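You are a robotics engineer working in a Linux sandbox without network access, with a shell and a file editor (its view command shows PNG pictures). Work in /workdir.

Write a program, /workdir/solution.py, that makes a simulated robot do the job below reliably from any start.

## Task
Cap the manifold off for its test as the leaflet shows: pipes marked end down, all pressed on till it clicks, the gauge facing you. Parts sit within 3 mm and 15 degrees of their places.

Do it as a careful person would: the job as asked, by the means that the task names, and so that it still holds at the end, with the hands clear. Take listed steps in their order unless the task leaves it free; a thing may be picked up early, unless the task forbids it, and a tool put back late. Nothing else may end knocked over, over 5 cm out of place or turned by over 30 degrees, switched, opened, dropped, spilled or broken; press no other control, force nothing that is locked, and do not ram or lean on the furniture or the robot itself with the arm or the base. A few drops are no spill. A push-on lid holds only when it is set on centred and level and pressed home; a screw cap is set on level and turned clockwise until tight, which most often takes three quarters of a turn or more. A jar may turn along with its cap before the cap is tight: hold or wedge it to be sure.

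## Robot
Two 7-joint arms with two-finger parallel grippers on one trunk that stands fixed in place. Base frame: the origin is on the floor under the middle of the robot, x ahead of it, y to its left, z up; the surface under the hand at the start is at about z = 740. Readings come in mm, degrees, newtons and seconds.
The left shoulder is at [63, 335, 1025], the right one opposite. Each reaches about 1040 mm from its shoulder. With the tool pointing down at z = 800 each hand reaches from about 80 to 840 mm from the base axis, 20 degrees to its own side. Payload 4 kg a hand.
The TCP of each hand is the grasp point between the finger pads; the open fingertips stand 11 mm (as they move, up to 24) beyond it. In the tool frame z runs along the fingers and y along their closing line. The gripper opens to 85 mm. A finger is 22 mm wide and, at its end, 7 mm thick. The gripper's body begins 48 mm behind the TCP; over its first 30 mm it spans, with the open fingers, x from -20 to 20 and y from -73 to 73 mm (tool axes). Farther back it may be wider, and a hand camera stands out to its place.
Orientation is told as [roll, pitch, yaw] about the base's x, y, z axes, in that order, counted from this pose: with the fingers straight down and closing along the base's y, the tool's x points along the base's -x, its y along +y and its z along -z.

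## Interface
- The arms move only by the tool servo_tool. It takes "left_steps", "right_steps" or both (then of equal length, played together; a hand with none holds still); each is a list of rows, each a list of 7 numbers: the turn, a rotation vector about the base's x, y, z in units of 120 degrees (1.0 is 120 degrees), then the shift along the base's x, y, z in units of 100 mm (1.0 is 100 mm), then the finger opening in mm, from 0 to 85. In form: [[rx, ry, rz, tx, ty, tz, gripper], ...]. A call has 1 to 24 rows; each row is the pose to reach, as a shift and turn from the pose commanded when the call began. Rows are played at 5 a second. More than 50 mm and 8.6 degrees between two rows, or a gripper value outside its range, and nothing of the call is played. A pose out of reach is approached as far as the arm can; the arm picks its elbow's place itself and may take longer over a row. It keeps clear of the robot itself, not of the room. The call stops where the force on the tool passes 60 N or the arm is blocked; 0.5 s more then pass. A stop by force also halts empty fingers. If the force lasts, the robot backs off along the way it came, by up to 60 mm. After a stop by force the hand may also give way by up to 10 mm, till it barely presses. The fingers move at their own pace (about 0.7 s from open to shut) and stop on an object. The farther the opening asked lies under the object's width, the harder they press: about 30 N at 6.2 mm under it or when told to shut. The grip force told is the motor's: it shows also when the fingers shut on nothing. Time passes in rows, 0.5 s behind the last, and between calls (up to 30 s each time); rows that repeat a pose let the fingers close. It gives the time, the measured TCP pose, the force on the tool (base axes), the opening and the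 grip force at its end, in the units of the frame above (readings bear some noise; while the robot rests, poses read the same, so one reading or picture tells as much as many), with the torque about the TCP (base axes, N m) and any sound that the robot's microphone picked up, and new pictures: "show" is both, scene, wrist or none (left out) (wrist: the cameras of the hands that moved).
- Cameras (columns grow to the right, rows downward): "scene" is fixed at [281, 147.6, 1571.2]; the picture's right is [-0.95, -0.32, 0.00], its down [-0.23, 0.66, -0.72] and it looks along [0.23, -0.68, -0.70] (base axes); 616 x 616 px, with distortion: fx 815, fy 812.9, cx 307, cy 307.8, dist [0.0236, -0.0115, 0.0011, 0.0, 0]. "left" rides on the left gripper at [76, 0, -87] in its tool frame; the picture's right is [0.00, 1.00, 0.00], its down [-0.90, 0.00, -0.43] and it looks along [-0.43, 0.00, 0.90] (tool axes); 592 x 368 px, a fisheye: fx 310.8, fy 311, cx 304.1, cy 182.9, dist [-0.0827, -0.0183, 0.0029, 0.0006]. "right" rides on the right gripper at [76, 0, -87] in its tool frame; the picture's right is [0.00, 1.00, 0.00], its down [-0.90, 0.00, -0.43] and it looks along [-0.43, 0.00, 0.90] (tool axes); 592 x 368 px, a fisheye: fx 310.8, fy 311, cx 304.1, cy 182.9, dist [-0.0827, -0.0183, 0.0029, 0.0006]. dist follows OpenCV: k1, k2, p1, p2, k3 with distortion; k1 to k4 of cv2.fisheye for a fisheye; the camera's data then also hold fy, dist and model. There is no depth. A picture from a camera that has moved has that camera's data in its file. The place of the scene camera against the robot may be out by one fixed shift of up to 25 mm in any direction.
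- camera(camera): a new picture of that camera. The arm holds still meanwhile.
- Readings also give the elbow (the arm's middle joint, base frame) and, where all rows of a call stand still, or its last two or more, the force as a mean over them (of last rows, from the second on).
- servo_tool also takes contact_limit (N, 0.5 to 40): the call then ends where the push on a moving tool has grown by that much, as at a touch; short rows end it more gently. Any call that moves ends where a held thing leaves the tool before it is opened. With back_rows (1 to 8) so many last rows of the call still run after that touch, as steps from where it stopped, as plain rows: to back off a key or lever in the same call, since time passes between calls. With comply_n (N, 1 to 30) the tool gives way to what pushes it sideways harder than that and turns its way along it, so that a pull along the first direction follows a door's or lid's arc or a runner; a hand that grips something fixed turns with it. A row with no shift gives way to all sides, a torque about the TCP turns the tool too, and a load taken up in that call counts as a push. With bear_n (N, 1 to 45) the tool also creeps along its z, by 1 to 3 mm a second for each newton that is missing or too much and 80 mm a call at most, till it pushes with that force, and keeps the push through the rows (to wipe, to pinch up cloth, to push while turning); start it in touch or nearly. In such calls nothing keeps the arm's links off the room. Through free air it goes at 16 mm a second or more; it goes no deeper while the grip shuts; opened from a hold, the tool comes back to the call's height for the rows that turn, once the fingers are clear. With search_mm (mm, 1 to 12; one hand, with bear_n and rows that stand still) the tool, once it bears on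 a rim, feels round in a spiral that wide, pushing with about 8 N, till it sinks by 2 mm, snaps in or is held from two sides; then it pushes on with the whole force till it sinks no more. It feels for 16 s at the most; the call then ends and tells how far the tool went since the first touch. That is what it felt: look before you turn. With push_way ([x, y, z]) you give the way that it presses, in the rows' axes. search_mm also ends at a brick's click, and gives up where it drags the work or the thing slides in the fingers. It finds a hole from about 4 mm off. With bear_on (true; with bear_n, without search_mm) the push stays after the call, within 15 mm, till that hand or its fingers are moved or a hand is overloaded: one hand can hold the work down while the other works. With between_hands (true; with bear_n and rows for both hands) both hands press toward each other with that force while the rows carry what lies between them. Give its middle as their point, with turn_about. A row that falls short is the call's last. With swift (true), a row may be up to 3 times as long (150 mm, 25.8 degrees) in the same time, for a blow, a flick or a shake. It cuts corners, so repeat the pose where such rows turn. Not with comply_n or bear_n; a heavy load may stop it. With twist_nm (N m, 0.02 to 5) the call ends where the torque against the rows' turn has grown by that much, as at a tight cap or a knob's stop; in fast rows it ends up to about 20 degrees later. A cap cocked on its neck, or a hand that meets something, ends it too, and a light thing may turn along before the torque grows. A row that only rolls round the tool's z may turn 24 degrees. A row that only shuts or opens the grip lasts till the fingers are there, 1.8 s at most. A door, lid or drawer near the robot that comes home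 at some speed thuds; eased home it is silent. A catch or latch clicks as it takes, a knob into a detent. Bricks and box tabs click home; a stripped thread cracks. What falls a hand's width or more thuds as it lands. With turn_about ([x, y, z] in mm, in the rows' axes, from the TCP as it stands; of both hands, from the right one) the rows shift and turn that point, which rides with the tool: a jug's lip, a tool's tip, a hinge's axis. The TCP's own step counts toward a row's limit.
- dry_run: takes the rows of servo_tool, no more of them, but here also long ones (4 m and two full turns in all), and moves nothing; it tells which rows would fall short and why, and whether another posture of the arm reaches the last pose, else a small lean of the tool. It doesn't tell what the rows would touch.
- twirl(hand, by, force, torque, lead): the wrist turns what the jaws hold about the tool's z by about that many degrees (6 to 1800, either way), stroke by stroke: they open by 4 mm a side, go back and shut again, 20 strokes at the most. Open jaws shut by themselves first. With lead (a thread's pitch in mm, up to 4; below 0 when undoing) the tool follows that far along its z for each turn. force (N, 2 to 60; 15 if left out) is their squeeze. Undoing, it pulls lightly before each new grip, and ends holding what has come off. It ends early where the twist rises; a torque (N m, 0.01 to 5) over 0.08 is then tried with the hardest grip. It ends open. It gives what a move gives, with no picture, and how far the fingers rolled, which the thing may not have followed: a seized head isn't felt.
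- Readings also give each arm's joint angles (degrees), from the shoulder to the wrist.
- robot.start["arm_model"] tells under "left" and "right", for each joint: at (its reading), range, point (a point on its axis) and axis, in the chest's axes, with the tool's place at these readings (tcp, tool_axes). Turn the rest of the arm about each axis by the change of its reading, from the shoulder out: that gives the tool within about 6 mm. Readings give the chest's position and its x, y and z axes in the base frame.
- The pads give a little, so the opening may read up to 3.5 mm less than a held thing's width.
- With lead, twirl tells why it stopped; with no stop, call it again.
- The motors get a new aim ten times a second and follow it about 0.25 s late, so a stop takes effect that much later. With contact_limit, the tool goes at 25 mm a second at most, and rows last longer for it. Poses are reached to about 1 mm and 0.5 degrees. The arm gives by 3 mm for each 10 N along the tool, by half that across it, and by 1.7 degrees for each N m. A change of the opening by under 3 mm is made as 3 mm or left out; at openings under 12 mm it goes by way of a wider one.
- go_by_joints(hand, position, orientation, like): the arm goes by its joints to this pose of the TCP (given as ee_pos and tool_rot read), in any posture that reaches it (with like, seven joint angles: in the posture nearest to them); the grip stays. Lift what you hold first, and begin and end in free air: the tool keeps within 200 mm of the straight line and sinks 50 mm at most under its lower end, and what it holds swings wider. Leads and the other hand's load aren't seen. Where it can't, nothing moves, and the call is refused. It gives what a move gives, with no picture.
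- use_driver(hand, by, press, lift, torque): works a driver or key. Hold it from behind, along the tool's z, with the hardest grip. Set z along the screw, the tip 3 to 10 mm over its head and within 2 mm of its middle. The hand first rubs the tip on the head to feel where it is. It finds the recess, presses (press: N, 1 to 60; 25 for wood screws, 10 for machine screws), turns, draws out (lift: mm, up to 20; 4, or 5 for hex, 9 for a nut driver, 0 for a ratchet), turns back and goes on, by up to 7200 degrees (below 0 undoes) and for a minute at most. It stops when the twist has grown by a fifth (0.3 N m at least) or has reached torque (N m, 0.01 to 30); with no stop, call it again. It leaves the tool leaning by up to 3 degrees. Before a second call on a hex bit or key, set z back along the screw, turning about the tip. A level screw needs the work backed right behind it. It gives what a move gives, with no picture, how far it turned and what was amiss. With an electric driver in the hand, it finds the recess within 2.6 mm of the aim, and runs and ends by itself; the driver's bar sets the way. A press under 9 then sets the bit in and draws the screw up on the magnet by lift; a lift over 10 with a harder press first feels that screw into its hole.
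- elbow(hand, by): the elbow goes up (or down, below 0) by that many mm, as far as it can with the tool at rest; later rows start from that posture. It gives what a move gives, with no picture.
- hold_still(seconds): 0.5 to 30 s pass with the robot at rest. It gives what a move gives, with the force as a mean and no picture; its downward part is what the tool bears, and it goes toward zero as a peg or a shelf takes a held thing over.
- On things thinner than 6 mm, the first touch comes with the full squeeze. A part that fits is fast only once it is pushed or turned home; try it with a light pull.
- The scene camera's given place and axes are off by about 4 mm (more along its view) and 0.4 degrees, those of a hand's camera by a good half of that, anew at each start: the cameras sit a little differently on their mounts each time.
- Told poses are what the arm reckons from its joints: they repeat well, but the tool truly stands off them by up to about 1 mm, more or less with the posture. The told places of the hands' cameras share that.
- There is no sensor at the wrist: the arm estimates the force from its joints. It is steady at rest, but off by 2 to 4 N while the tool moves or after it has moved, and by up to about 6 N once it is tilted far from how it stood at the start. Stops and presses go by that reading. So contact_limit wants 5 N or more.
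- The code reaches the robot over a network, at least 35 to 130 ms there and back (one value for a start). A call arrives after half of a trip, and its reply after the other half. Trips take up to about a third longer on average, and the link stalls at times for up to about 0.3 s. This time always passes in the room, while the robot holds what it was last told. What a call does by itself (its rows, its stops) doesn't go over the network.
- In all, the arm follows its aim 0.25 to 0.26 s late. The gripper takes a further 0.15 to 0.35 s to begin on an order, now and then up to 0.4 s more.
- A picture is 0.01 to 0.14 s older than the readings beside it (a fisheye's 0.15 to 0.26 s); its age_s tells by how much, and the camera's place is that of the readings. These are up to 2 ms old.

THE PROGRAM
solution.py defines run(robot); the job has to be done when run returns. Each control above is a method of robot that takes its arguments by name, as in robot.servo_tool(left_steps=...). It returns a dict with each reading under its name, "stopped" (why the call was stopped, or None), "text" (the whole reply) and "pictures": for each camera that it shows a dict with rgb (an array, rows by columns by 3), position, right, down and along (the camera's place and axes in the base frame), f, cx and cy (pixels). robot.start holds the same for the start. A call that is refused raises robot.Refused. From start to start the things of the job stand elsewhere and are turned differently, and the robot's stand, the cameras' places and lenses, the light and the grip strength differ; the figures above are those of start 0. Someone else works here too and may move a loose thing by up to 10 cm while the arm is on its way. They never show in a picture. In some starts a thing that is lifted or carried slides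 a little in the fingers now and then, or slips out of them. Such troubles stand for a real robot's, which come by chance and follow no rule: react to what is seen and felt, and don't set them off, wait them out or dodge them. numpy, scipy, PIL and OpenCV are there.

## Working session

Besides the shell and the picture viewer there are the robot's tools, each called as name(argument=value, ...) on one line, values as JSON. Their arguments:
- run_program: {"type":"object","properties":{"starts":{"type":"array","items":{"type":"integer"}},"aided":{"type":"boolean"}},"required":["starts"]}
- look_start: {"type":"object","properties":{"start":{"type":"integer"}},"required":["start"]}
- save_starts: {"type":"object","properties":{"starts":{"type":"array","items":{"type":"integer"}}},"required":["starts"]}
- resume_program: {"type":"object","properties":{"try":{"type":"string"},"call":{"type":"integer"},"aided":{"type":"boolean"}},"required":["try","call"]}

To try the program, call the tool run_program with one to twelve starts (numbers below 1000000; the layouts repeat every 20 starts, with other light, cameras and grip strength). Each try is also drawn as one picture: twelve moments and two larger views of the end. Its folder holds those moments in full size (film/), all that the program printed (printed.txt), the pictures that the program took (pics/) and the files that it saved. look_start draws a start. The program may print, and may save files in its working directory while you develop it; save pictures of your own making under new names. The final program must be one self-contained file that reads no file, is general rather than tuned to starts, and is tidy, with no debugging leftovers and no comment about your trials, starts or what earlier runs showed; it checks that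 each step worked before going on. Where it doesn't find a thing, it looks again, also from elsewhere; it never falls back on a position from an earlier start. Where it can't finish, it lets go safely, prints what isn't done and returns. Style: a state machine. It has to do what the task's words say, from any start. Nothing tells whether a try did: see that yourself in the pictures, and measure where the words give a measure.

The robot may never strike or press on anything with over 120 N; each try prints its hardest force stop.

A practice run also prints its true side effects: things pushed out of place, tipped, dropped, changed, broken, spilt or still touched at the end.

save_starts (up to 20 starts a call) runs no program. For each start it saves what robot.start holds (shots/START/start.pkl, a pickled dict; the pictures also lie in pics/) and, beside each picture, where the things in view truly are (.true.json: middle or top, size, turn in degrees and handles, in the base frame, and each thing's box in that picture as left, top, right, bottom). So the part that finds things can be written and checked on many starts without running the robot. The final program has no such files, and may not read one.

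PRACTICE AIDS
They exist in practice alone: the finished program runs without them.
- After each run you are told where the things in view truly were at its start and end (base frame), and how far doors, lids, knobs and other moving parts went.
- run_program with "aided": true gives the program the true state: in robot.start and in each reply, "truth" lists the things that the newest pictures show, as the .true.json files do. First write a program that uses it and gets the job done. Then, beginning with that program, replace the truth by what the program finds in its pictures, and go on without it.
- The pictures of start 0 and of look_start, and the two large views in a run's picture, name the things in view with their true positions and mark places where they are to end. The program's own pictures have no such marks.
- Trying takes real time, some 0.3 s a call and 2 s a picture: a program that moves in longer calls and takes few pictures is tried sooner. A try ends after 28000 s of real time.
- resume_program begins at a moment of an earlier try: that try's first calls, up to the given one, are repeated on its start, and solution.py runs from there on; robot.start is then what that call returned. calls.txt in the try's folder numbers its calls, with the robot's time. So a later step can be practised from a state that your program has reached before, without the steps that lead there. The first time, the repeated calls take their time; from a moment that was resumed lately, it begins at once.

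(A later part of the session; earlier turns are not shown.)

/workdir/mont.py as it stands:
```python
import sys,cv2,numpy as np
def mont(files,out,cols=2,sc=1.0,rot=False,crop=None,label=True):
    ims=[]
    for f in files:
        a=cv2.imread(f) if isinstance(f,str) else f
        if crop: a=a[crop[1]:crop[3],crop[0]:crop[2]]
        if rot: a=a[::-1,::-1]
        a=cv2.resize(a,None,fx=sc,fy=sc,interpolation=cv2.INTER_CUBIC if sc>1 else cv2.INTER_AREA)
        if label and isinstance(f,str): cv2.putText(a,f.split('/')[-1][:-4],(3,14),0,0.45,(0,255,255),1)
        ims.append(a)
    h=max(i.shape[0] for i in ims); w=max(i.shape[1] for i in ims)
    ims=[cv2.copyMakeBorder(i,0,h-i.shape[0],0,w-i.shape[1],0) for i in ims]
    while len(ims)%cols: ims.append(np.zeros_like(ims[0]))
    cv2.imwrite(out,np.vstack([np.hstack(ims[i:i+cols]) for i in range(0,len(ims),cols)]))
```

```bash
cd /workdir; ls; ls src runs; wc -l src/*; cat src/a_geometry.py src/b_solids.py src/c_models.py
```

```text
brief.py
colstat.py
dev.py
geo.py
harness.py
mont.py
mounts.pkl
pics
runs
shots
solution.py
sounds.py
src
start0
t1.py
t2.py
t3.py
t4.py
t5.py
t6.py
t7.py
t8.py
t9.py
v
vt.py
runs:
002_start0
003_start0
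004_start0
005_start0
005_start1
005_start2
005_start3
006_start0
006_start10
006_start2
006_start4
006_start6
006_start9
007_start11
007_start9
008_start9
009_start9
010_start11
011_start3
011_start4
011_start7
011_start8

src:
a_geometry.py
b_solids.py
c_models.py
d_vision.py
e_world.py
   73 src/a_geometry.py
   45 src/b_solids.py
  134 src/c_models.py
  294 src/d_vision.py
   94 src/e_world.py
  640 total
"""Caps a manifold off for its pressure test, as its leaflet shows.

The right hand fits the valve handles, pipes, liners, stop ends and the gauge, in that order.
Everything is found with the hand's camera, by laying simple solid models over its pictures.
The job is a state machine (class Job). Units are mm, degrees and newtons; poses are 4 x 4.
"""
import re
from dataclasses import dataclass
from functools import lru_cache

import cv2
import numpy as np
from scipy.optimize import least_squares
from scipy.spatial.transform import Rotation

# ---------------------------------------------------------------------------------- poses

X, Y, Z = np.eye(3)


def pose(position=(0, 0, 0), turn=(0, 0, 0)):
    """The pose with this position and rotation vector."""
    result = np.eye(4)
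    result[:3, :3] = cv2.Rodrigues(np.radians(np.asarray(turn, float)))[0]
    result[:3, 3] = position
    return result


def shift(x=0, y=0, z=0):
    return pose((x, y, z))


def turn(axis, angle):
    return pose(turn=axis * angle)


def placed(frame, position):
    """The same orientation at another position."""
    result = frame.copy()
    result[:3, 3] = position
    return result


def apply(frame, points):
    return np.asarray(points, float) @ frame[:3, :3].T + frame[:3, 3]


def inverse(frame):
    return np.linalg.inv(frame)


def turn_between(start, end):
    """The rotation vector, in base axes, that leads from one orientation to another."""
    return Rotation.from_matrix(end[:3, :3] @ start[:3, :3].T).as_rotvec(degrees=True)


def heading(vector):
    return np.degrees(np.arctan2(vector[1], vector[0]))


def lean(frame):
    """The angle between a frame's z axis and straight up."""
    return np.degrees(np.arccos(np.clip(frame[2, 2], -1, 1)))


def length(vector):
    return float(np.linalg.norm(vector))


def ramp(value, low, high):
    return np.clip((value - low) / (high - low), 0, 1)


# --------------------------------------------------------------------------------- shapes

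class Solid:
    """A box, or a cylinder about one of its axes, that shows one look in a picture.

    A flat solid is one that things stand on or in, and that hides nothing.
    """

    def __init__(self, look, centre, size, axis=None, flat=False):
        self.look, self.axis, self.flat = look, axis, flat
        self.centre, self.half = np.array(centre, float), np.array(size, float) / 2
        if axis is None:
            unit = np.array([(x, y, z) for x in (-1, 0, 1) for y in (-1, 0, 1) for z in (-1, 1)])
        else:
            angles = np.linspace(0, 2 * np.pi, 20, endpoint=False)
            unit = np.array([(end, np.cos(a), np.sin(a)) for end in (-1, 1) for a in angles])
            unit = np.roll(unit, axis, axis=1)
        self.corners = self.centre + unit * self.half

    def distance(self, points):
        """The signed distance of each point from the surface."""
        offset = np.abs(points - self.centre)
        if self.axis is None:
            outside = offset - self.half
        else:
            along, one, other = np.roll([0, 1, 2], -self.axis)
            radial = np.hypot(offset[:, one], offset[:, other]) - self.half[one]
            outside = np.column_stack([offset[:, along] - self.half[along], radial])
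        return np.linalg.norm(np.maximum(outside, 0), axis=1) + np.minimum(outside.max(1), 0)


def rod(look, diameter, start, end, axis=2, at=(0, 0, 0)):
    """A cylinder that runs from start to end along an axis, through the point at."""
    centre, size = list(at), [diameter] * 3
    centre[axis], size[axis] = (start + end) / 2, abs(end - start)
    return Solid(look, centre, size, axis)


def socket(at=(0, 0, 0)):
    """The mouth of a push-fit socket; at is the middle of its top."""
    top = at[2]
    return [rod("brass", 26, top - 14, top - 2, at=at), rod("collar", 22, top - 2, top, at=at),
            rod("brass", 15.4, top - 0.9, top - 0.9, at=at)]


OUTLET_COLOURS = ("red", "yellow", "green", "blue")  # from the gauge's port on, as in the leaflet
OUTLETS = [(50, y, 78.5) for y in (56, 1, -54, -109)]  # the manifold's frame lies on the bench,
SPINDLES = [(0, y, 71) for _, y, _ in OUTLETS]         # under its bar, with y along it
PORT = (0, 112, 77.5)
MOUTHS = np.array(OUTLETS + [PORT], float)
DIAL = (0, 0, 17)  # in the gauge's frame


def manifold_solids():
    bar = (0, 0, 42)
    joints = (-128, -82, -27, 28, 84, 128)
    solids = [rod("brass", 30, start, end, axis=1, at=bar) for start, end in zip(joints, joints[1:])]
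    solids += [Solid("plate", (20.5, -2.5, 2), (110, 319, 4), flat=True),
               rod("brass", 26, 42, 64, at=PORT), *socket(PORT)]
    for end in (-1, 1):
        solids += [rod("brass", 37, 128 * end, 143 * end, axis=1, at=bar),
                   Solid(None, (0, 83 * end, 20), (26, 12, 32))]
    for outlet, spindle in zip(OUTLETS, SPINDLES):
        solids += [*socket(outlet), rod("brass", 26, 30, 64.5, at=outlet),
                   rod("brass", 20, 12, 38, axis=0, at=(0, outlet[1], 42)),
                   rod("brass", 20, 55, 61, at=spindle), rod("brass", 9, 61, 71, at=spindle)]
    return solids


def solids_of(kind, colour):
    """A thing's shape. A part's frame lies in its middle, with z up when it stands upright."""
    if kind == "handle":
        return [Solid(colour, (0, 0, -0.25), (13.6, 13.6, 19.5)), Solid(colour, (0, 0, 3), (41, 6.2, 12))]
    if kind == "pipe":
        return [rod(colour, 15, -42.5, 42.5)]
    if kind == "liner":
        return [rod("white", 15, 9.5, 11.5), rod(None, 11, -11.5, 9.5), rod("hole", 7, 11.5, 11.5)]
    if kind == "stop end":
        return [rod("brass", 26, -12, 12.5), rod("brass", 22, 12.5, 14.5),
                rod("black", 22, -14.5, -12), rod(None, 15, -14.5, -14.5)]
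    if kind == "gauge":  # it faces along -x
        return [rod("black", 49, -7, 12, axis=0, at=DIAL), rod(None, 50, -12, -7, axis=0, at=DIAL),
                rod("light", 43, -12, -12, axis=0, at=DIAL), rod("brass", 15, -42, -8)]
    if kind == "manifold":
        return manifold_solids()
    if kind == "socket":
        return socket()
    if kind == "rack":
        return [Solid("wood", (0, 0, 7), (200, 88, 14), flat=True)]
    if kind == "block":
        return [Solid("wood", (0, 0, 10), (40, 40, 20), flat=True)]
    raise ValueError(kind)


def rests_of(kind):
    """The ways a thing can lie still, upright first, each at all the headings that differ."""
    def headings(tilt, span, step):
        return [turn(Z, angle) @ tilt for angle in np.arange(-span / 2, span / 2, step)]

    upright, inverted, lying = np.eye(4), turn(X, 180), turn(X, 90)
    if kind == "handle":
        return [headings(upright, 180, 15), headings(inverted, 180, 15), headings(lying, 360, 15)]
    if kind == "pipe":
        return [[upright], headings(lying, 180, 10)]
    if kind in ("liner", "stop end"):
        return [[upright], [inverted], headings(lying, 180, 15), headings(turn(X, -90), 180, 15)]
    if kind == "gauge":
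        return [headings(tilt, 360, 15) for tilt in (upright, turn(Y, 90), turn(Y, -90), turn(X, 73), turn(X, -73))]
    return [headings(upright, 360 if kind == "manifold" else 180, 10)]


class Body:
    """A thing in the room: its shape, and its frame if it is known where it is."""

    def __init__(self, kind, colour=None, frame=None):
        self.kind, self.colour, self.frame = kind, colour, frame
        self.solids = solids_of(kind, colour)
        self.corners = np.vstack([solid.corners for solid in self.solids])
        self.radius = np.linalg.norm(self.corners, axis=1).max()

    def __str__(self):
        return f"{self.colour} {self.kind}" if self.colour else self.kind

    @property
    def position(self):
        return self.frame[:3, 3]

    def bottom(self, frame):
        return apply(frame, self.corners)[:, 2].min()

    def top(self, frame):
        return apply(frame, self.corners)[:, 2].max()

    def distance(self, points, limit=30):
        """The least distance of the points from this body, up to a limit."""
        local = apply(inverse(self.frame), points)
        near = (local > self.corners.min(0) - limit) & (local < self.corners.max(0) + limit)
        local = local[near.all(1)]
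        return min(limit, *(solid.distance(local).min() for solid in self.solids)) if len(local) else limit


def loft(*sections):
    """Points all over a shape given by its cross-sections (z, x from, x to, y from, y to)."""
    points = []
    for first, second in zip(sections, sections[1:]):
        spacing = 4 if first[0] > -30 else 10
        for z, x0, x1, y0, y1 in np.linspace(first, second, 2 + int(abs(first[0] - second[0]) / spacing)):
            xs, ys = (np.linspace(a, b, 2 + int(abs(b - a) / spacing)) for a, b in ((x0, x1), (y0, y1)))
            points += [(x, y, z) for x in xs for y in (y0, y1)] + [(x, y, z) for x in (x0, x1) for y in ys]
    return np.array(points)


def fingertip(opening):
    """How far the fingertips stand beyond the tool's point."""
    return np.interp(opening, (0, 30, 50, 70, 85), (24, 23.5, 21, 16.5, 11))


@lru_cache(maxsize=None)
def finger_pieces(opening):
    """The fingers at this opening as convex clouds of points, in the tool's frame."""
    tip, inner = fingertip(opening), opening / 2
    pad = loft((tip, -11, 11, inner, inner + 7), (tip - 36, -11, 11, inner, inner + 9))
    link = loft((tip - 36, -14, 14, inner + 3, inner + 12), (tip - 51, -15, 15, inner + 3, inner + 31),
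                (-70, -20, 20, 8, min(73, inner + 55)), (-90, -20, 20, 8, 66))
    return [piece * (1, side, 1) for piece in (pad, link) for side in (1, -1)]


PALM = loft((-48, -20, 20, -20, 20), (-78, -22, 22, -30, 30), (-84, -36, 36, -36, 36),
            (-150, -40, 40, -40, 40), (-300, -44, 44, -44, 44))
ATTACHMENTS = np.vstack([loft((-72, 70, 85, -20, 20), (-90, 40, 102, -20, 20), (-118, 40, 95, -20, 20)),
                         loft((-125, 40, 90, -30, 30), (-190, 40, 90, -30, 30)),
                         loft((-74, -62, -36, -20, 20), (-128, -62, -36, -20, 20))])


@lru_cache(maxsize=None)
def hand_points(opening):
    return np.vstack([*finger_pieces(opening), PALM, ATTACHMENTS])
```

```bash
cd /workdir; cat src/d_vision.py src/e_world.py
```

```text
# --------------------------------------------------------------------------------- vision

# A colour's hue, the spread of that, and how much tint it needs where it is dark.
HUES = {"red": (3, 17, 0.35), "yellow": (52, 11, 0.5), "green": (130, 52, 0.15), "blue": (222, 38, 0.25),
        "brass": (42, 30, 0.7), "wood": (30, 10, 0.7)}
CONFUSED = {"brass": ("yellow", "wood"), "yellow": ("brass",), "wood": ("brass",), "black": ("plate",),
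            "white": ("light",)}
PLAIN = {"collar": "brass", "plate": "brass", "light": "black", "hole": "white"}  # only not that look


def alike(look, other):
    return look not in PLAIN and (look == other or other in CONFUSED.get(look, ()))


def colour_balance(rgb):
    """The colour cast and the brightness of the grey bench, which fills most of a picture."""
    pixels = rgb[(rgb.mean(2) > 45) & (rgb.max(2) < 245)].astype(float)
    grey = pixels.mean(1, keepdims=True)
    return np.median(pixels / grey, axis=0), np.median(grey)


def fill(canvas, spots, value=1):
    hull = cv2.convexHull((np.clip(spots, -8000, 8000) * 16).astype(np.int32))
    cv2.fillConvexPoly(canvas, hull, value, shift=4)


def grown(mask, by):
    return cv2.dilate(mask.astype(np.uint8), np.ones((2 * int(by) + 1,) * 2, np.uint8)) > 0


class Picture:
    """A picture of the hand's fisheye camera, and what its pixels look like.

    mount is the camera's true pose in the frame of its told pose.
    """

    def __init__(self, data, tool, opening, balance, mount):
        axes = Rotation.from_matrix(np.array([data["right"], data["down"], data["along"]]).T)
        self.told = pose(data["position"], axes.as_rotvec(degrees=True))
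        self.camera = self.told @ mount
        self.focal = np.array([data["f"], data["fy"]])
        self.centre = np.array([data["cx"], data["cy"]])
        self.distortion = np.array([*data["dist"][::-1], 1.0])
        cast, self.brightness = balance
        self.rgb = (data["rgb"] / cast).astype(np.float32)
        self.glare = data["rgb"][..., :2].min(2) > 240
        self.looks = {}
        rows, columns = np.indices(self.rgb.shape[:2])
        lens = np.hypot(columns - self.centre[0], rows - self.centre[1]) < 0.48 * self.rgb.shape[1]
        fingers = np.zeros(lens.shape, np.uint8)
        for piece in finger_pieces(round(opening)):
            fill(fingers, self.project(apply(tool, piece[piece[:, 2] > -72])))
        self.usable = (lens & ~grown(fingers, 6)).astype(np.float32)

    @property
    def eye(self):
        return self.camera[:3, 3]

    def project(self, points):
        local = apply(inverse(self.camera), points)
        radius = np.hypot(local[..., 0], local[..., 1]) + 1e-9
        angle = np.minimum(np.arctan2(radius, local[..., 2]), 1.4)
        bent = angle * np.polyval(self.distortion, angle ** 2)
        return local[..., :2] * (bent / radius)[..., None] * self.focal + self.centre

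    def ray(self, pixel):
        offset = (np.asarray(pixel) - self.centre) / self.focal
        angle = bent = length(offset) + 1e-9
        for _ in range(15):
            angle = bent / np.polyval(self.distortion, angle ** 2)
        return self.camera[:3, :3] @ [*(offset / bent * np.sin(angle)), np.cos(angle)]

    def point_at(self, ray, height):
        return self.eye + ray * (height - self.eye[2]) / min(ray[2], -1e-3)

    def shows(self, point):
        column, row = self.project(point).round().astype(int)
        return 0 <= row < self.usable.shape[0] and 0 <= column < self.usable.shape[1] and self.usable[row, column] > 0

    def look(self, name):
        """For each pixel, from 0 to 1, how well it agrees with this look."""
        if name not in self.looks:
            self.looks[name] = self.classify(name).astype(np.float32)
        return self.looks[name]

    def classify(self, name):
        high, low = self.rgb.max(2), self.rgb.min(2)
        if name in HUES:
            middle, spread, need = HUES[name]
            hue = cv2.cvtColor(self.rgb, cv2.COLOR_RGB2HSV)[..., 0]
            tint = (high - low) / ((1 - need) * high + need * self.brightness)
            match = ramp(np.abs((hue - middle + 180) % 360 - 180), 1.3 * spread, 0.7 * spread) * ramp(tint, 0.08, 0.5)
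            return np.maximum(match, 0.6 * self.glare) if name == "brass" else match
        if name == "black":
            return ramp(high / self.brightness, 0.55, 0.2)
        if name == "white":
            around = cv2.medianBlur(np.clip(low, 0, 255).astype(np.uint8), 61).astype(np.float32)
            return ramp((low - around) / np.maximum(1.5 * self.brightness - around, 30), 0.1, 0.9)
        return 1 - self.look(PLAIN[name])

    def blobs(self, body, others, height):
        """Rays to the patches that have the body's look and size and belong to no known thing."""
        rays = []
        for look in {solid.look for solid in body.solids if solid is body.solids[0] or solid.look in HUES}:
            known = np.zeros(self.usable.shape, np.uint8)
            for other in others:
                for solid in other.solids:
                    if alike(look, solid.look):
                        fill(known, self.project(apply(other.frame, solid.corners)))
            patches = (self.look(look) * self.usable > 0.62) & ~grown(known, 3)
            _, _, stats, middles = cv2.connectedComponentsWithStats(patches.astype(np.uint8))
            for pixels, middle in zip(stats[1:, cv2.CC_STAT_AREA], middles[1:]):
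                ray = self.ray(middle)
                area = pixels * (length(self.point_at(ray, height) - self.eye) / self.focal[0]) ** 2
                if pixels > 15 and ray[2] < -0.45 and 0.06 < area / body.radius ** 2 < 7:
                    rays.append(ray)
        return rays


class Window:
    """The surroundings of a body in a picture, seen anew as by a pinhole camera aimed at it.

    Each pixel holds, for each look of the body, what is gained by covering it with that look.
    Pixels that other things hide, or could be mistaken in, count for nothing. What lies
    below floor is hidden in a holder.
    """

    def __init__(self, picture, body, frame, others, pixel=0.3, margin=10, floor=-np.inf):
        self.picture, self.body, self.pixel, self.floor = picture, body, pixel, floor
        corners = apply(frame, body.corners)
        ahead = corners.mean(0) - picture.eye
        self.range = length(ahead)
        across = np.cross(picture.camera[:3, 1], ahead)
        axes = np.column_stack([across, np.cross(ahead, across), ahead])
        self.axes = axes / np.linalg.norm(axes, axis=0)
        self.focal, self.origin = self.range / pixel, np.zeros(2)
        spots = self.project(corners)
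        self.origin = spots.min(0) - margin / pixel
        self.size = tuple(np.minimum(np.ptp(spots, axis=0) + 2 * margin / pixel, 900).astype(int)[::-1])
        grid = np.indices(self.size)[::-1].transpose(1, 2, 0)
        self.source = picture.project(picture.eye + self.ray(grid)).astype(np.float32)
        self.looks = sorted({solid.look for solid in body.solids} - {None})
        self.weights = [self.sample(picture.usable) * ~mask for mask in self.masks(others)]
        self.matches = [self.sample(picture.look(look)) for look in self.looks]
        self.gains = [(2 * match - (2 if look in PLAIN else 1)) * weight
                      for look, match, weight in zip(self.looks, self.matches, self.weights)]

    def sample(self, image):
        return cv2.remap(image, self.source, None, cv2.INTER_LINEAR)

    def project(self, points):
        local = (points - self.picture.eye) @ self.axes
        return self.focal * local[..., :2] / np.maximum(local[..., 2:], 20) - self.origin

    def ray(self, spots):
        return np.append((spots + self.origin) / self.focal, np.ones_like(spots[..., :1]), -1) @ self.axes.T

    def masks(self, others):
        masks = [np.zeros(self.size, np.uint8) for _ in self.looks]
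        for other in others:
            for solid in other.solids:
                nearer = length(apply(other.frame, solid.centre) - self.picture.eye) < self.range
                spots = self.project(apply(other.frame, solid.corners))
                for look, mask in zip(self.looks, masks):
                    if (nearer and not solid.flat) or alike(look, solid.look):
                        fill(mask, spots)
        return [grown(mask, 2 / self.pixel) for mask in masks]

    def draw(self, frame):
        """The body at this pose: each pixel holds its look's number, counted from 1."""
        canvas = np.zeros(self.size, np.uint8)
        eye = (self.picture.eye - frame[:3, 3]) @ frame[:3, :3]
        for solid in sorted(self.body.solids, key=lambda solid: (not solid.flat, -length(solid.centre - eye))):
            corners = apply(frame, solid.corners)
            corners[:, 2] = np.maximum(corners[:, 2], self.floor)
            fill(canvas, self.project(corners), self.looks.index(solid.look) + 1 if solid.look else 255)
        return canvas

    def score(self, frame):
        canvas = self.draw(frame)
        return sum(float(gain[canvas == number].sum()) for number, gain in enumerate(self.gains, 1))

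    def slide(self, frame):
        """The pose at the same height and orientation that scores best, and its score."""
        canvas = self.draw(frame)
        left, top, width, height = cv2.boundingRect(canvas)
        if not width:
            return frame, -np.inf
        stencil = canvas[top:top + height, left:left + width]
        scores = sum(cv2.matchTemplate(gain.astype(np.float32), (stencil == number).astype(np.float32), cv2.TM_CCORR)
                     for number, gain in enumerate(self.gains, 1))
        _, score, _, best = cv2.minMaxLoc(scores)
        spot = self.project(frame[:3, 3]) + best - (left, top)
        return placed(frame, self.picture.point_at(self.ray(spot), frame[2, 3])), score

    def tally(self, frame):
        """Pixels drawn, in view and matching: for each look, then for the main look round the body."""
        canvas = self.draw(frame)
        regions = [(canvas == index + 1, index) for index in range(len(self.looks))]
        around = grown(canvas, 4 / self.pixel) & ~grown(canvas, 1.5 / self.pixel)
        regions.append((around, self.looks.index(self.body.solids[0].look)))
        return np.array([(region.sum(), self.weights[index][region].sum(),
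                          (self.matches[index] * self.weights[index])[region].sum()) for region, index in regions])


@dataclass
class Agreement:
    seen: float
    match: float
    spill: float

    @property
    def quality(self):
        return self.match - self.spill if self.seen > 0.5 else 0


def agreement(windows, frame):
    """The shares of the body that are in view and that match, and of its border that look like it."""
    tally = sum(window.tally(frame) for window in windows)
    drawn, seen, matched = tally[:-1].T
    telling = seen > 0.1 * seen.sum()
    if not telling.any():
        return Agreement(0, 0, 1)
    return Agreement(seen.sum() / drawn.sum(), (matched[telling] / seen[telling]).min(),
                     (tally[-1, 2] + 1) / (tally[-1, 1] + 1))


SHIFTS, TURNS = np.eye(6)[:3], 2 * np.eye(6)[3:]
ON_BENCH = [SHIFTS[0], SHIFTS[1], TURNS[2]]


def refine(windows, frame, ways, step=2.0):
    """Moves a pose along the given ways (shift, turn) till the body covers its looks best."""
    ways = np.array(ways, float)

    def moved(amounts):
        change = amounts @ ways
        return placed(pose(turn=change[3:]) @ frame, frame[:3, 3] + change[:3])

    def total(amounts):
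        return sum(window.score(moved(amounts)) for window in windows)

    amounts = np.zeros(len(ways))
    best = total(amounts)
    for _ in range(60):
        before = amounts
        for change in np.eye(len(ways)) * step:
            for trial in (amounts + change, amounts - change):
                score = total(trial)
                if score > best:
                    best, amounts = score, trial
                    break
        if amounts is before:
            step /= 2
            if step < windows[0].pixel / 3:
                break
    return moved(amounts), best


def calibrate(pictures, manifold):
    """The camera's mount and the manifold's frame that best explain the sockets in the pictures."""
    mouth, sightings = Body("socket"), []
    for picture in pictures:
        for place in MOUTHS:
            frame = manifold @ shift(*place)
            towards = frame[:3, 3] - picture.eye
            if picture.shows(frame[:3, 3]) and -towards[2] > 0.6 * length(towards):
                frame, _ = Window(picture, mouth, frame, [], 0.5, 8).slide(frame)
                window = Window(picture, mouth, frame, [], 0.25, 4)
                frame, _ = refine([window], frame, SHIFTS[:2], step=1)
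                found = agreement([window], frame)
                if found.seen > 0.95 and found.match > 0.5:
                    sightings.append((picture.told, place, apply(inverse(picture.camera), frame[:3, 3])))

    def unpack(values):
        return pose(values[:3], values[3:6]), manifold @ pose(values[6:9], Z * values[9])

    def misses(values):
        mount, frame = unpack(values)
        rows = []
        for told, place, seen in sightings:
            expected = apply(inverse(told @ mount) @ frame, place)
            rows.append(seen * length(expected) / length(seen) - expected)
        return np.array(rows)

    def weighed(values):
        return np.concatenate([misses(values).ravel() / 0.25, values[:3] / 2, values[3:6] / 0.25])

    if len(sightings) < 2 * len(pictures):
        return None
    values = least_squares(weighed, np.zeros(10), loss="soft_l1").x
    return unpack(values) if np.median(np.linalg.norm(misses(values), axis=1)) < 0.8 else None


# ---------------------------------------------------------------------------------- world

BENCH = 740  # roughly; measured once the manifold is found
HOLE_FLOOR = 6  # how far above the bench a part stands in the rack or the block
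GOOD, POOR = 0.62, 0.35  # agreement between a body and a picture


class World:
    """What is known of the bench and the things on it."""

    def __init__(self):
        self.bench = BENCH
        self.manifold, self.rack, self.block = Body("manifold"), Body("rack"), Body("block")
        self.parts = [Body(kind, colour) for kind in ("handle", "pipe") for colour in OUTLET_COLOURS]
        self.parts += [Body(kind) for kind in ("liner", "stop end") for _ in OUTLETS] + [Body("gauge")]
        self.seated = []
        self.decoys = []  # (name, position) where something merely looked like a part

    def others(self, body=None):
        bodies = [self.manifold, self.rack, self.block, *self.parts]
        return [other for other in bodies if other is not body and other.frame is not None]

    def loose(self):
        return [part for part in self.parts if part not in self.seated]

    def support(self, point, body=None):
        """The height of whatever is there to stand on at this point."""
        height = self.bench
        for other in self.others(body):
            local = apply(inverse(other.frame), point)
            for solid in other.solids:
                if solid.flat and (np.abs(local - solid.centre) < solid.half)[:2].all():
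                    height = max(height, other.position[2] + 2 * solid.half[2])
        return height

    def resting(self, body, frame):
        """The same pose, raised or lowered till the body rests there."""
        level = self.support(frame[:3, 3], body)
        if lean(frame) < 10 and body.kind in ("pipe", "liner", "gauge"):
            level = min(level, self.bench + HOLE_FLOOR)
        return shift(z=level - body.bottom(frame)) @ frame

    def window(self, picture, body, frame, pixel=0.3, margin=10):
        floor = self.support(frame[:3, 3], body) if lean(frame) < 10 else -np.inf
        return Window(picture, body, frame, self.others(body), pixel, margin, floor)

    def guesses(self, picture, body, ray, rests):
        """For each way of resting, the pose near this ray that the picture favours."""
        def on_ray(frame):
            frame = self.resting(body, placed(frame, picture.point_at(ray, self.bench + 10)))
            return self.resting(body, placed(frame, picture.point_at(ray, frame[2, 3])))

        pixel = np.clip(body.radius / 40, 0.7, 3)
        window = self.window(picture, body, on_ray(np.eye(4)), pixel, body.radius + 10)
        best = [max((window.slide(on_ray(frame)) for frame in headings), key=lambda found: found[1])
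                for headings in rests]
        return [self.resting(body, frame) for frame, _ in sorted(best, key=lambda found: -found[1])]

    def seek(self, picture, body, fallen=False):
        """The pose where the picture shows this body best, or None."""
        rests = rests_of(body.kind) if fallen else rests_of(body.kind)[:1]
        best, best_match = None, GOOD
        for ray in picture.blobs(body, self.others(body), self.bench + 10):
            frame = self.guesses(picture, body, ray, rests)[0]
            if self.may_lie_at(body, frame[:3, 3]):
                window = self.window(picture, body, frame, np.clip(body.radius / 60, 0.5, 2), 8)
                frame, _ = refine([window], frame, ON_BENCH)
                seen, match = agreement([window], frame)
                if seen > 0.55 and match > best_match:
                    best, best_match = frame, match
        return best

    def may_lie_at(self, body, point):
        return all(name != str(body) or length((point - decoy)[:2]) > 20 for name, decoy in self.decoys)

    def update(self, picture):
        """Forgets the loose parts that have left their places, and seeks those that are missing."""
        for part in self.loose():
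            if part.frame is not None and picture.shows(part.position):
                seen, match = agreement([self.window(picture, part, part.frame, 0.7, 5)], part.frame)
                if seen > 0.7 and match < POOR:
                    part.frame = None
        absent = set()
        for body in [self.rack, *self.loose()]:
            if body.frame is None and str(body) not in absent:
                body.frame = self.seek(picture, body)
                if body.frame is None:
                    absent.add(str(body))

    def clearance(self, points, without=None):
        """The least distance of the points from the bench and the things on it."""
        return min(points[:, 2].min() - self.bench, *(body.distance(points) for body in self.others(without)))
```

```bash
cd /workdir; cat vt.py; cat t7.py; cat solution.py
```

```text
import glob,pickle,sys,time
exec(''.join(open(f).read() for f in sorted(glob.glob('/workdir/src/[a-y]_*.py'))))
from mont import mont
R0=np.diag([-1.,1,-1])
def toolpose(r):
    T=np.eye(4); T[:3,:3]=Rotation.from_euler('xyz',r['right_tool_rot'],degrees=True).as_matrix()@R0; T[:3,3]=r['right_ee_pos']; return T
def views(s,run='011'): return pickle.load(open(f'/workdir/runs/{run}_start{s}/views.pkl','rb'))
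def pic(r,bal,mount=np.eye(4)): return Picture(r['pictures']['right'],toolpose(r),r['right_gripper_width'],bal,mount)
def overlay(p,bodies,sc=2,col=(255,0,255),usable=False):
    a=np.clip(p.rgb,0,255).astype(np.uint8)[:,:,::-1].copy()
    if usable: a[p.usable==0]=a[p.usable==0]//2+np.array([0,60,0],np.uint8)
    a=cv2.resize(a,None,fx=sc,fy=sc,interpolation=cv2.INTER_CUBIC)
    for b in bodies:
        for s in b.solids:
            c=apply(b.frame,s.corners)
            if s.axis is None:
                for i in range(8):
                    for j in range(i):
                        if bin(i^j).count('1')==1:
                            uv=(p.project(np.linspace(c[i],c[j],12))+.5)*sc-.5
                            cv2.polylines(a,[(uv*16).astype(np.int32)],False,col,1,cv2.LINE_AA,4)
            else:
                uv=(p.project(c)+.5)*sc-.5
                cv2.polylines(a,[cv2.convexHull((uv*16).astype(np.int32))],True,col,1,cv2.LINE_AA,4)
    return a
def showwin(w,frame,sc=1):
    a=np.clip(w.sample(w.picture.rgb),0,255).astype(np.uint8)[:,:,::-1].copy()
    c=w.draw(frame); e=(c!=np.roll(c,1,0))|(c!=np.roll(c,1,1))
    a=a.copy(); a[w.weights[w.looks.index(w.body.solids[0].look)]<.5]//=2; a[e]=(255,0,255)
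    return cv2.resize(a,None,fx=sc,fy=sc,interpolation=cv2.INTER_NEAREST)
import json
CAMT=np.eye(4); CAMT[:3,:3]=Rotation.from_matrix(np.array([[0,1,0],[-.902,0,-.431],[-.431,0,.902]]).T).as_matrix(); CAMT[:3,3]=(76,0,-87)
def filepic(path,opening=85,bal=None,mount=np.eye(4)):
    d=json.load(open(path+'.json')); d['rgb']=cv2.imread(path+'.png')[:,:,::-1].copy()
    if bal is None: bal=colour_balance(cv2.imread(path.rsplit('/',1)[0]+'/000_right.png')[:,:,::-1])
    C=np.eye(4); C[:3,:3]=np.array([d['right'],d['down'],d['along']]).T; C[:3,3]=d['position']
    p=Picture(d,C@inverse(CAMT),opening,bal,mount); p.tool=C@inverse(CAMT); return p
from vt import *
def truthlist(s):
    tr=json.load(open(f'shots/{s}/pics/000_scene.true.json')); return tr if isinstance(tr,list) else tr['things']
for s in range(20):
    d=pickle.load(open(f'shots/{s}/start.pkl','rb')); bal=colour_balance(d['pictures']['right']['rgb'])
    p=pic(d,bal); W=World(); t=time.time()
    W.manifold.frame=W.seek(p,W.manifold); t1=time.time()
    f=W.manifold.frame
    msg='none' if f is None else f'{(f[:3,3]-(583,-544,740)).round(1)} {heading(f[:3,0]):.1f} {np.round(agreement([W.window(p,W.manifold,f,2,8)],f),2)}'
    if f is None: W.manifold.frame=shift(583,-544,740)
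    W.update(p)
    TR=[np.array(t.get('middle') or t.get('centre')) for t in truthlist(s)]+[np.array([585,-765,788]),np.array([585,-310,740])]
    out=[]
    for b in [W.rack]+W.parts:
        if b.frame is None: out.append('-'); continue
        e=min(length((b.position-q)[:2]) for q in TR); out.append('%.0f'%e+('(%d,%d)'%tuple(b.position[:2]) if e>12 else ''))
    print(s,msg,'|',out[0],'|',*out[1:5],'|',*out[5:9],'|',*out[9:13],'|',*out[13:17],'|',out[17],'t %.1f %.1f'%(t1-t,time.time()-t1))
import numpy as np, json, pickle, re
from scipy.spatial.transform import Rotation as Rot
R0=np.diag([-1.,1,-1])
def ori(rpy): return Rot.from_euler('xyz',rpy,degrees=True).as_matrix()@R0
KNOWN=('time_s','left_','right_ee','right_tool','right_ft','right_mean','right_wrist','right_grip','right_joint','right_elbow','right joints','chest','left joints')
class Arm:
    def __init__(s,robot):
        s.r=robot; s.last=robot.start; s.sync(); s.g=85 if robot.start['right_gripper_force']<5 else 0; s.n=0
    def sync(s):
        s.p=np.array(s.last['right_ee_pos']); s.R=ori(s.last['right_tool_rot'])
    def log(s,tag,r):
        s.last=r; s.n+=1
        extra=[l for l in r['text'].split('\n') if not l.startswith(KNOWN)]
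        plog(s.n,tag,'->',r['right_ee_pos'],r['right_tool_rot'],'F',r.get('right_mean force',r['right_ft_force']),'w',r['right_gripper_width'],r['right_gripper_force'],'t',r['time_s'],r['stopped'] or '',' | '.join(extra))
    def go(s,p,rpy=(0,0,0),g=None,show=None,step=40,hold=1,**kw):
        p=np.array(p,float); R=ori(rpy); g=s.g if g is None else g
        rv=Rot.from_matrix(R@s.R.T).as_rotvec(degrees=True); d=p-s.p
        n=int(max(np.ceil(np.linalg.norm(d)/step),np.ceil(np.linalg.norm(rv)/8),1))
        rows=[[*(rv*k/n/120),*(d*k/n/100),g] for k in list(range(1,n+1))+[n]*(hold+(1 if show else 0))]
        if show: kw['show']=show
        r=s.r.servo_tool(right_steps=rows,**kw)
        s.p=p;s.R=R;s.g=g
        s.log('go %s'%p.round(1),r)
        if r['stopped']: s.sync()
        return r
    def grip(s,g,show=None):
        kw={'show':show} if show else {}
        r=s.r.servo_tool(right_steps=[[0,0,0,0,0,0,g]]*2,**kw); s.g=g; s.log('grip %s'%g,r); return r
    def bear(s,n,rows=5,**kw):
        r=s.r.servo_tool(right_steps=[[0,0,0,0,0,0,s.g]]*rows,bear_n=n,**kw); s.log('bear %s %s'%(n,kw),r); s.sync(); return r
def truth(r,name): return [t for t in r['truth'] if name in t['name']]
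def plog(*a):
    with open('log.txt','a') as f: print(*a,file=f)
def run(robot):
    robot.servo_tool(left_steps=[[0,0,0,0,0.4*k,0,85] for k in range(1,11)])
    a=Arm(robot); T={}
    def v(tag,p,rpy=(0,0,0),g=85):
        r=a.go(p,rpy,g=g,show='wrist'); plog('PIC',tag)
        T[tag]={k:r[k] for k in r if k!='text'}
    v('s0',(480,-560,1000))
    v('s1',(400,-700,950))
    v('s2',(400,-420,950))
    v('s3',(560,-420,950))
    v('s4',(560,-700,950))
    v('m0',(620,-545,900))
    v('m1',(620,-545,900),(0,0,90))
    v('m2',(620,-545,900),(0,0,180))
    v('m3',(580,-545,890),(0,-22,180))
    a.go((620,-545,900),(0,0,90))
    v('m4',(600,-545,880),(0,-25,0))
    v('m5',(665,-610,890))
    v('m6',(665,-480,890))
    v('r0',(560,-310,900))
    v('r1',(660,-310,900))
    v('r2',(611,-286,890),g=30)
    v('r3',(559,-334,880),g=30)
    v('g0',(585,-765,900))
    v('g1',(545,-765,880))
    pickle.dump(T,open('views.pkl','wb'))
```

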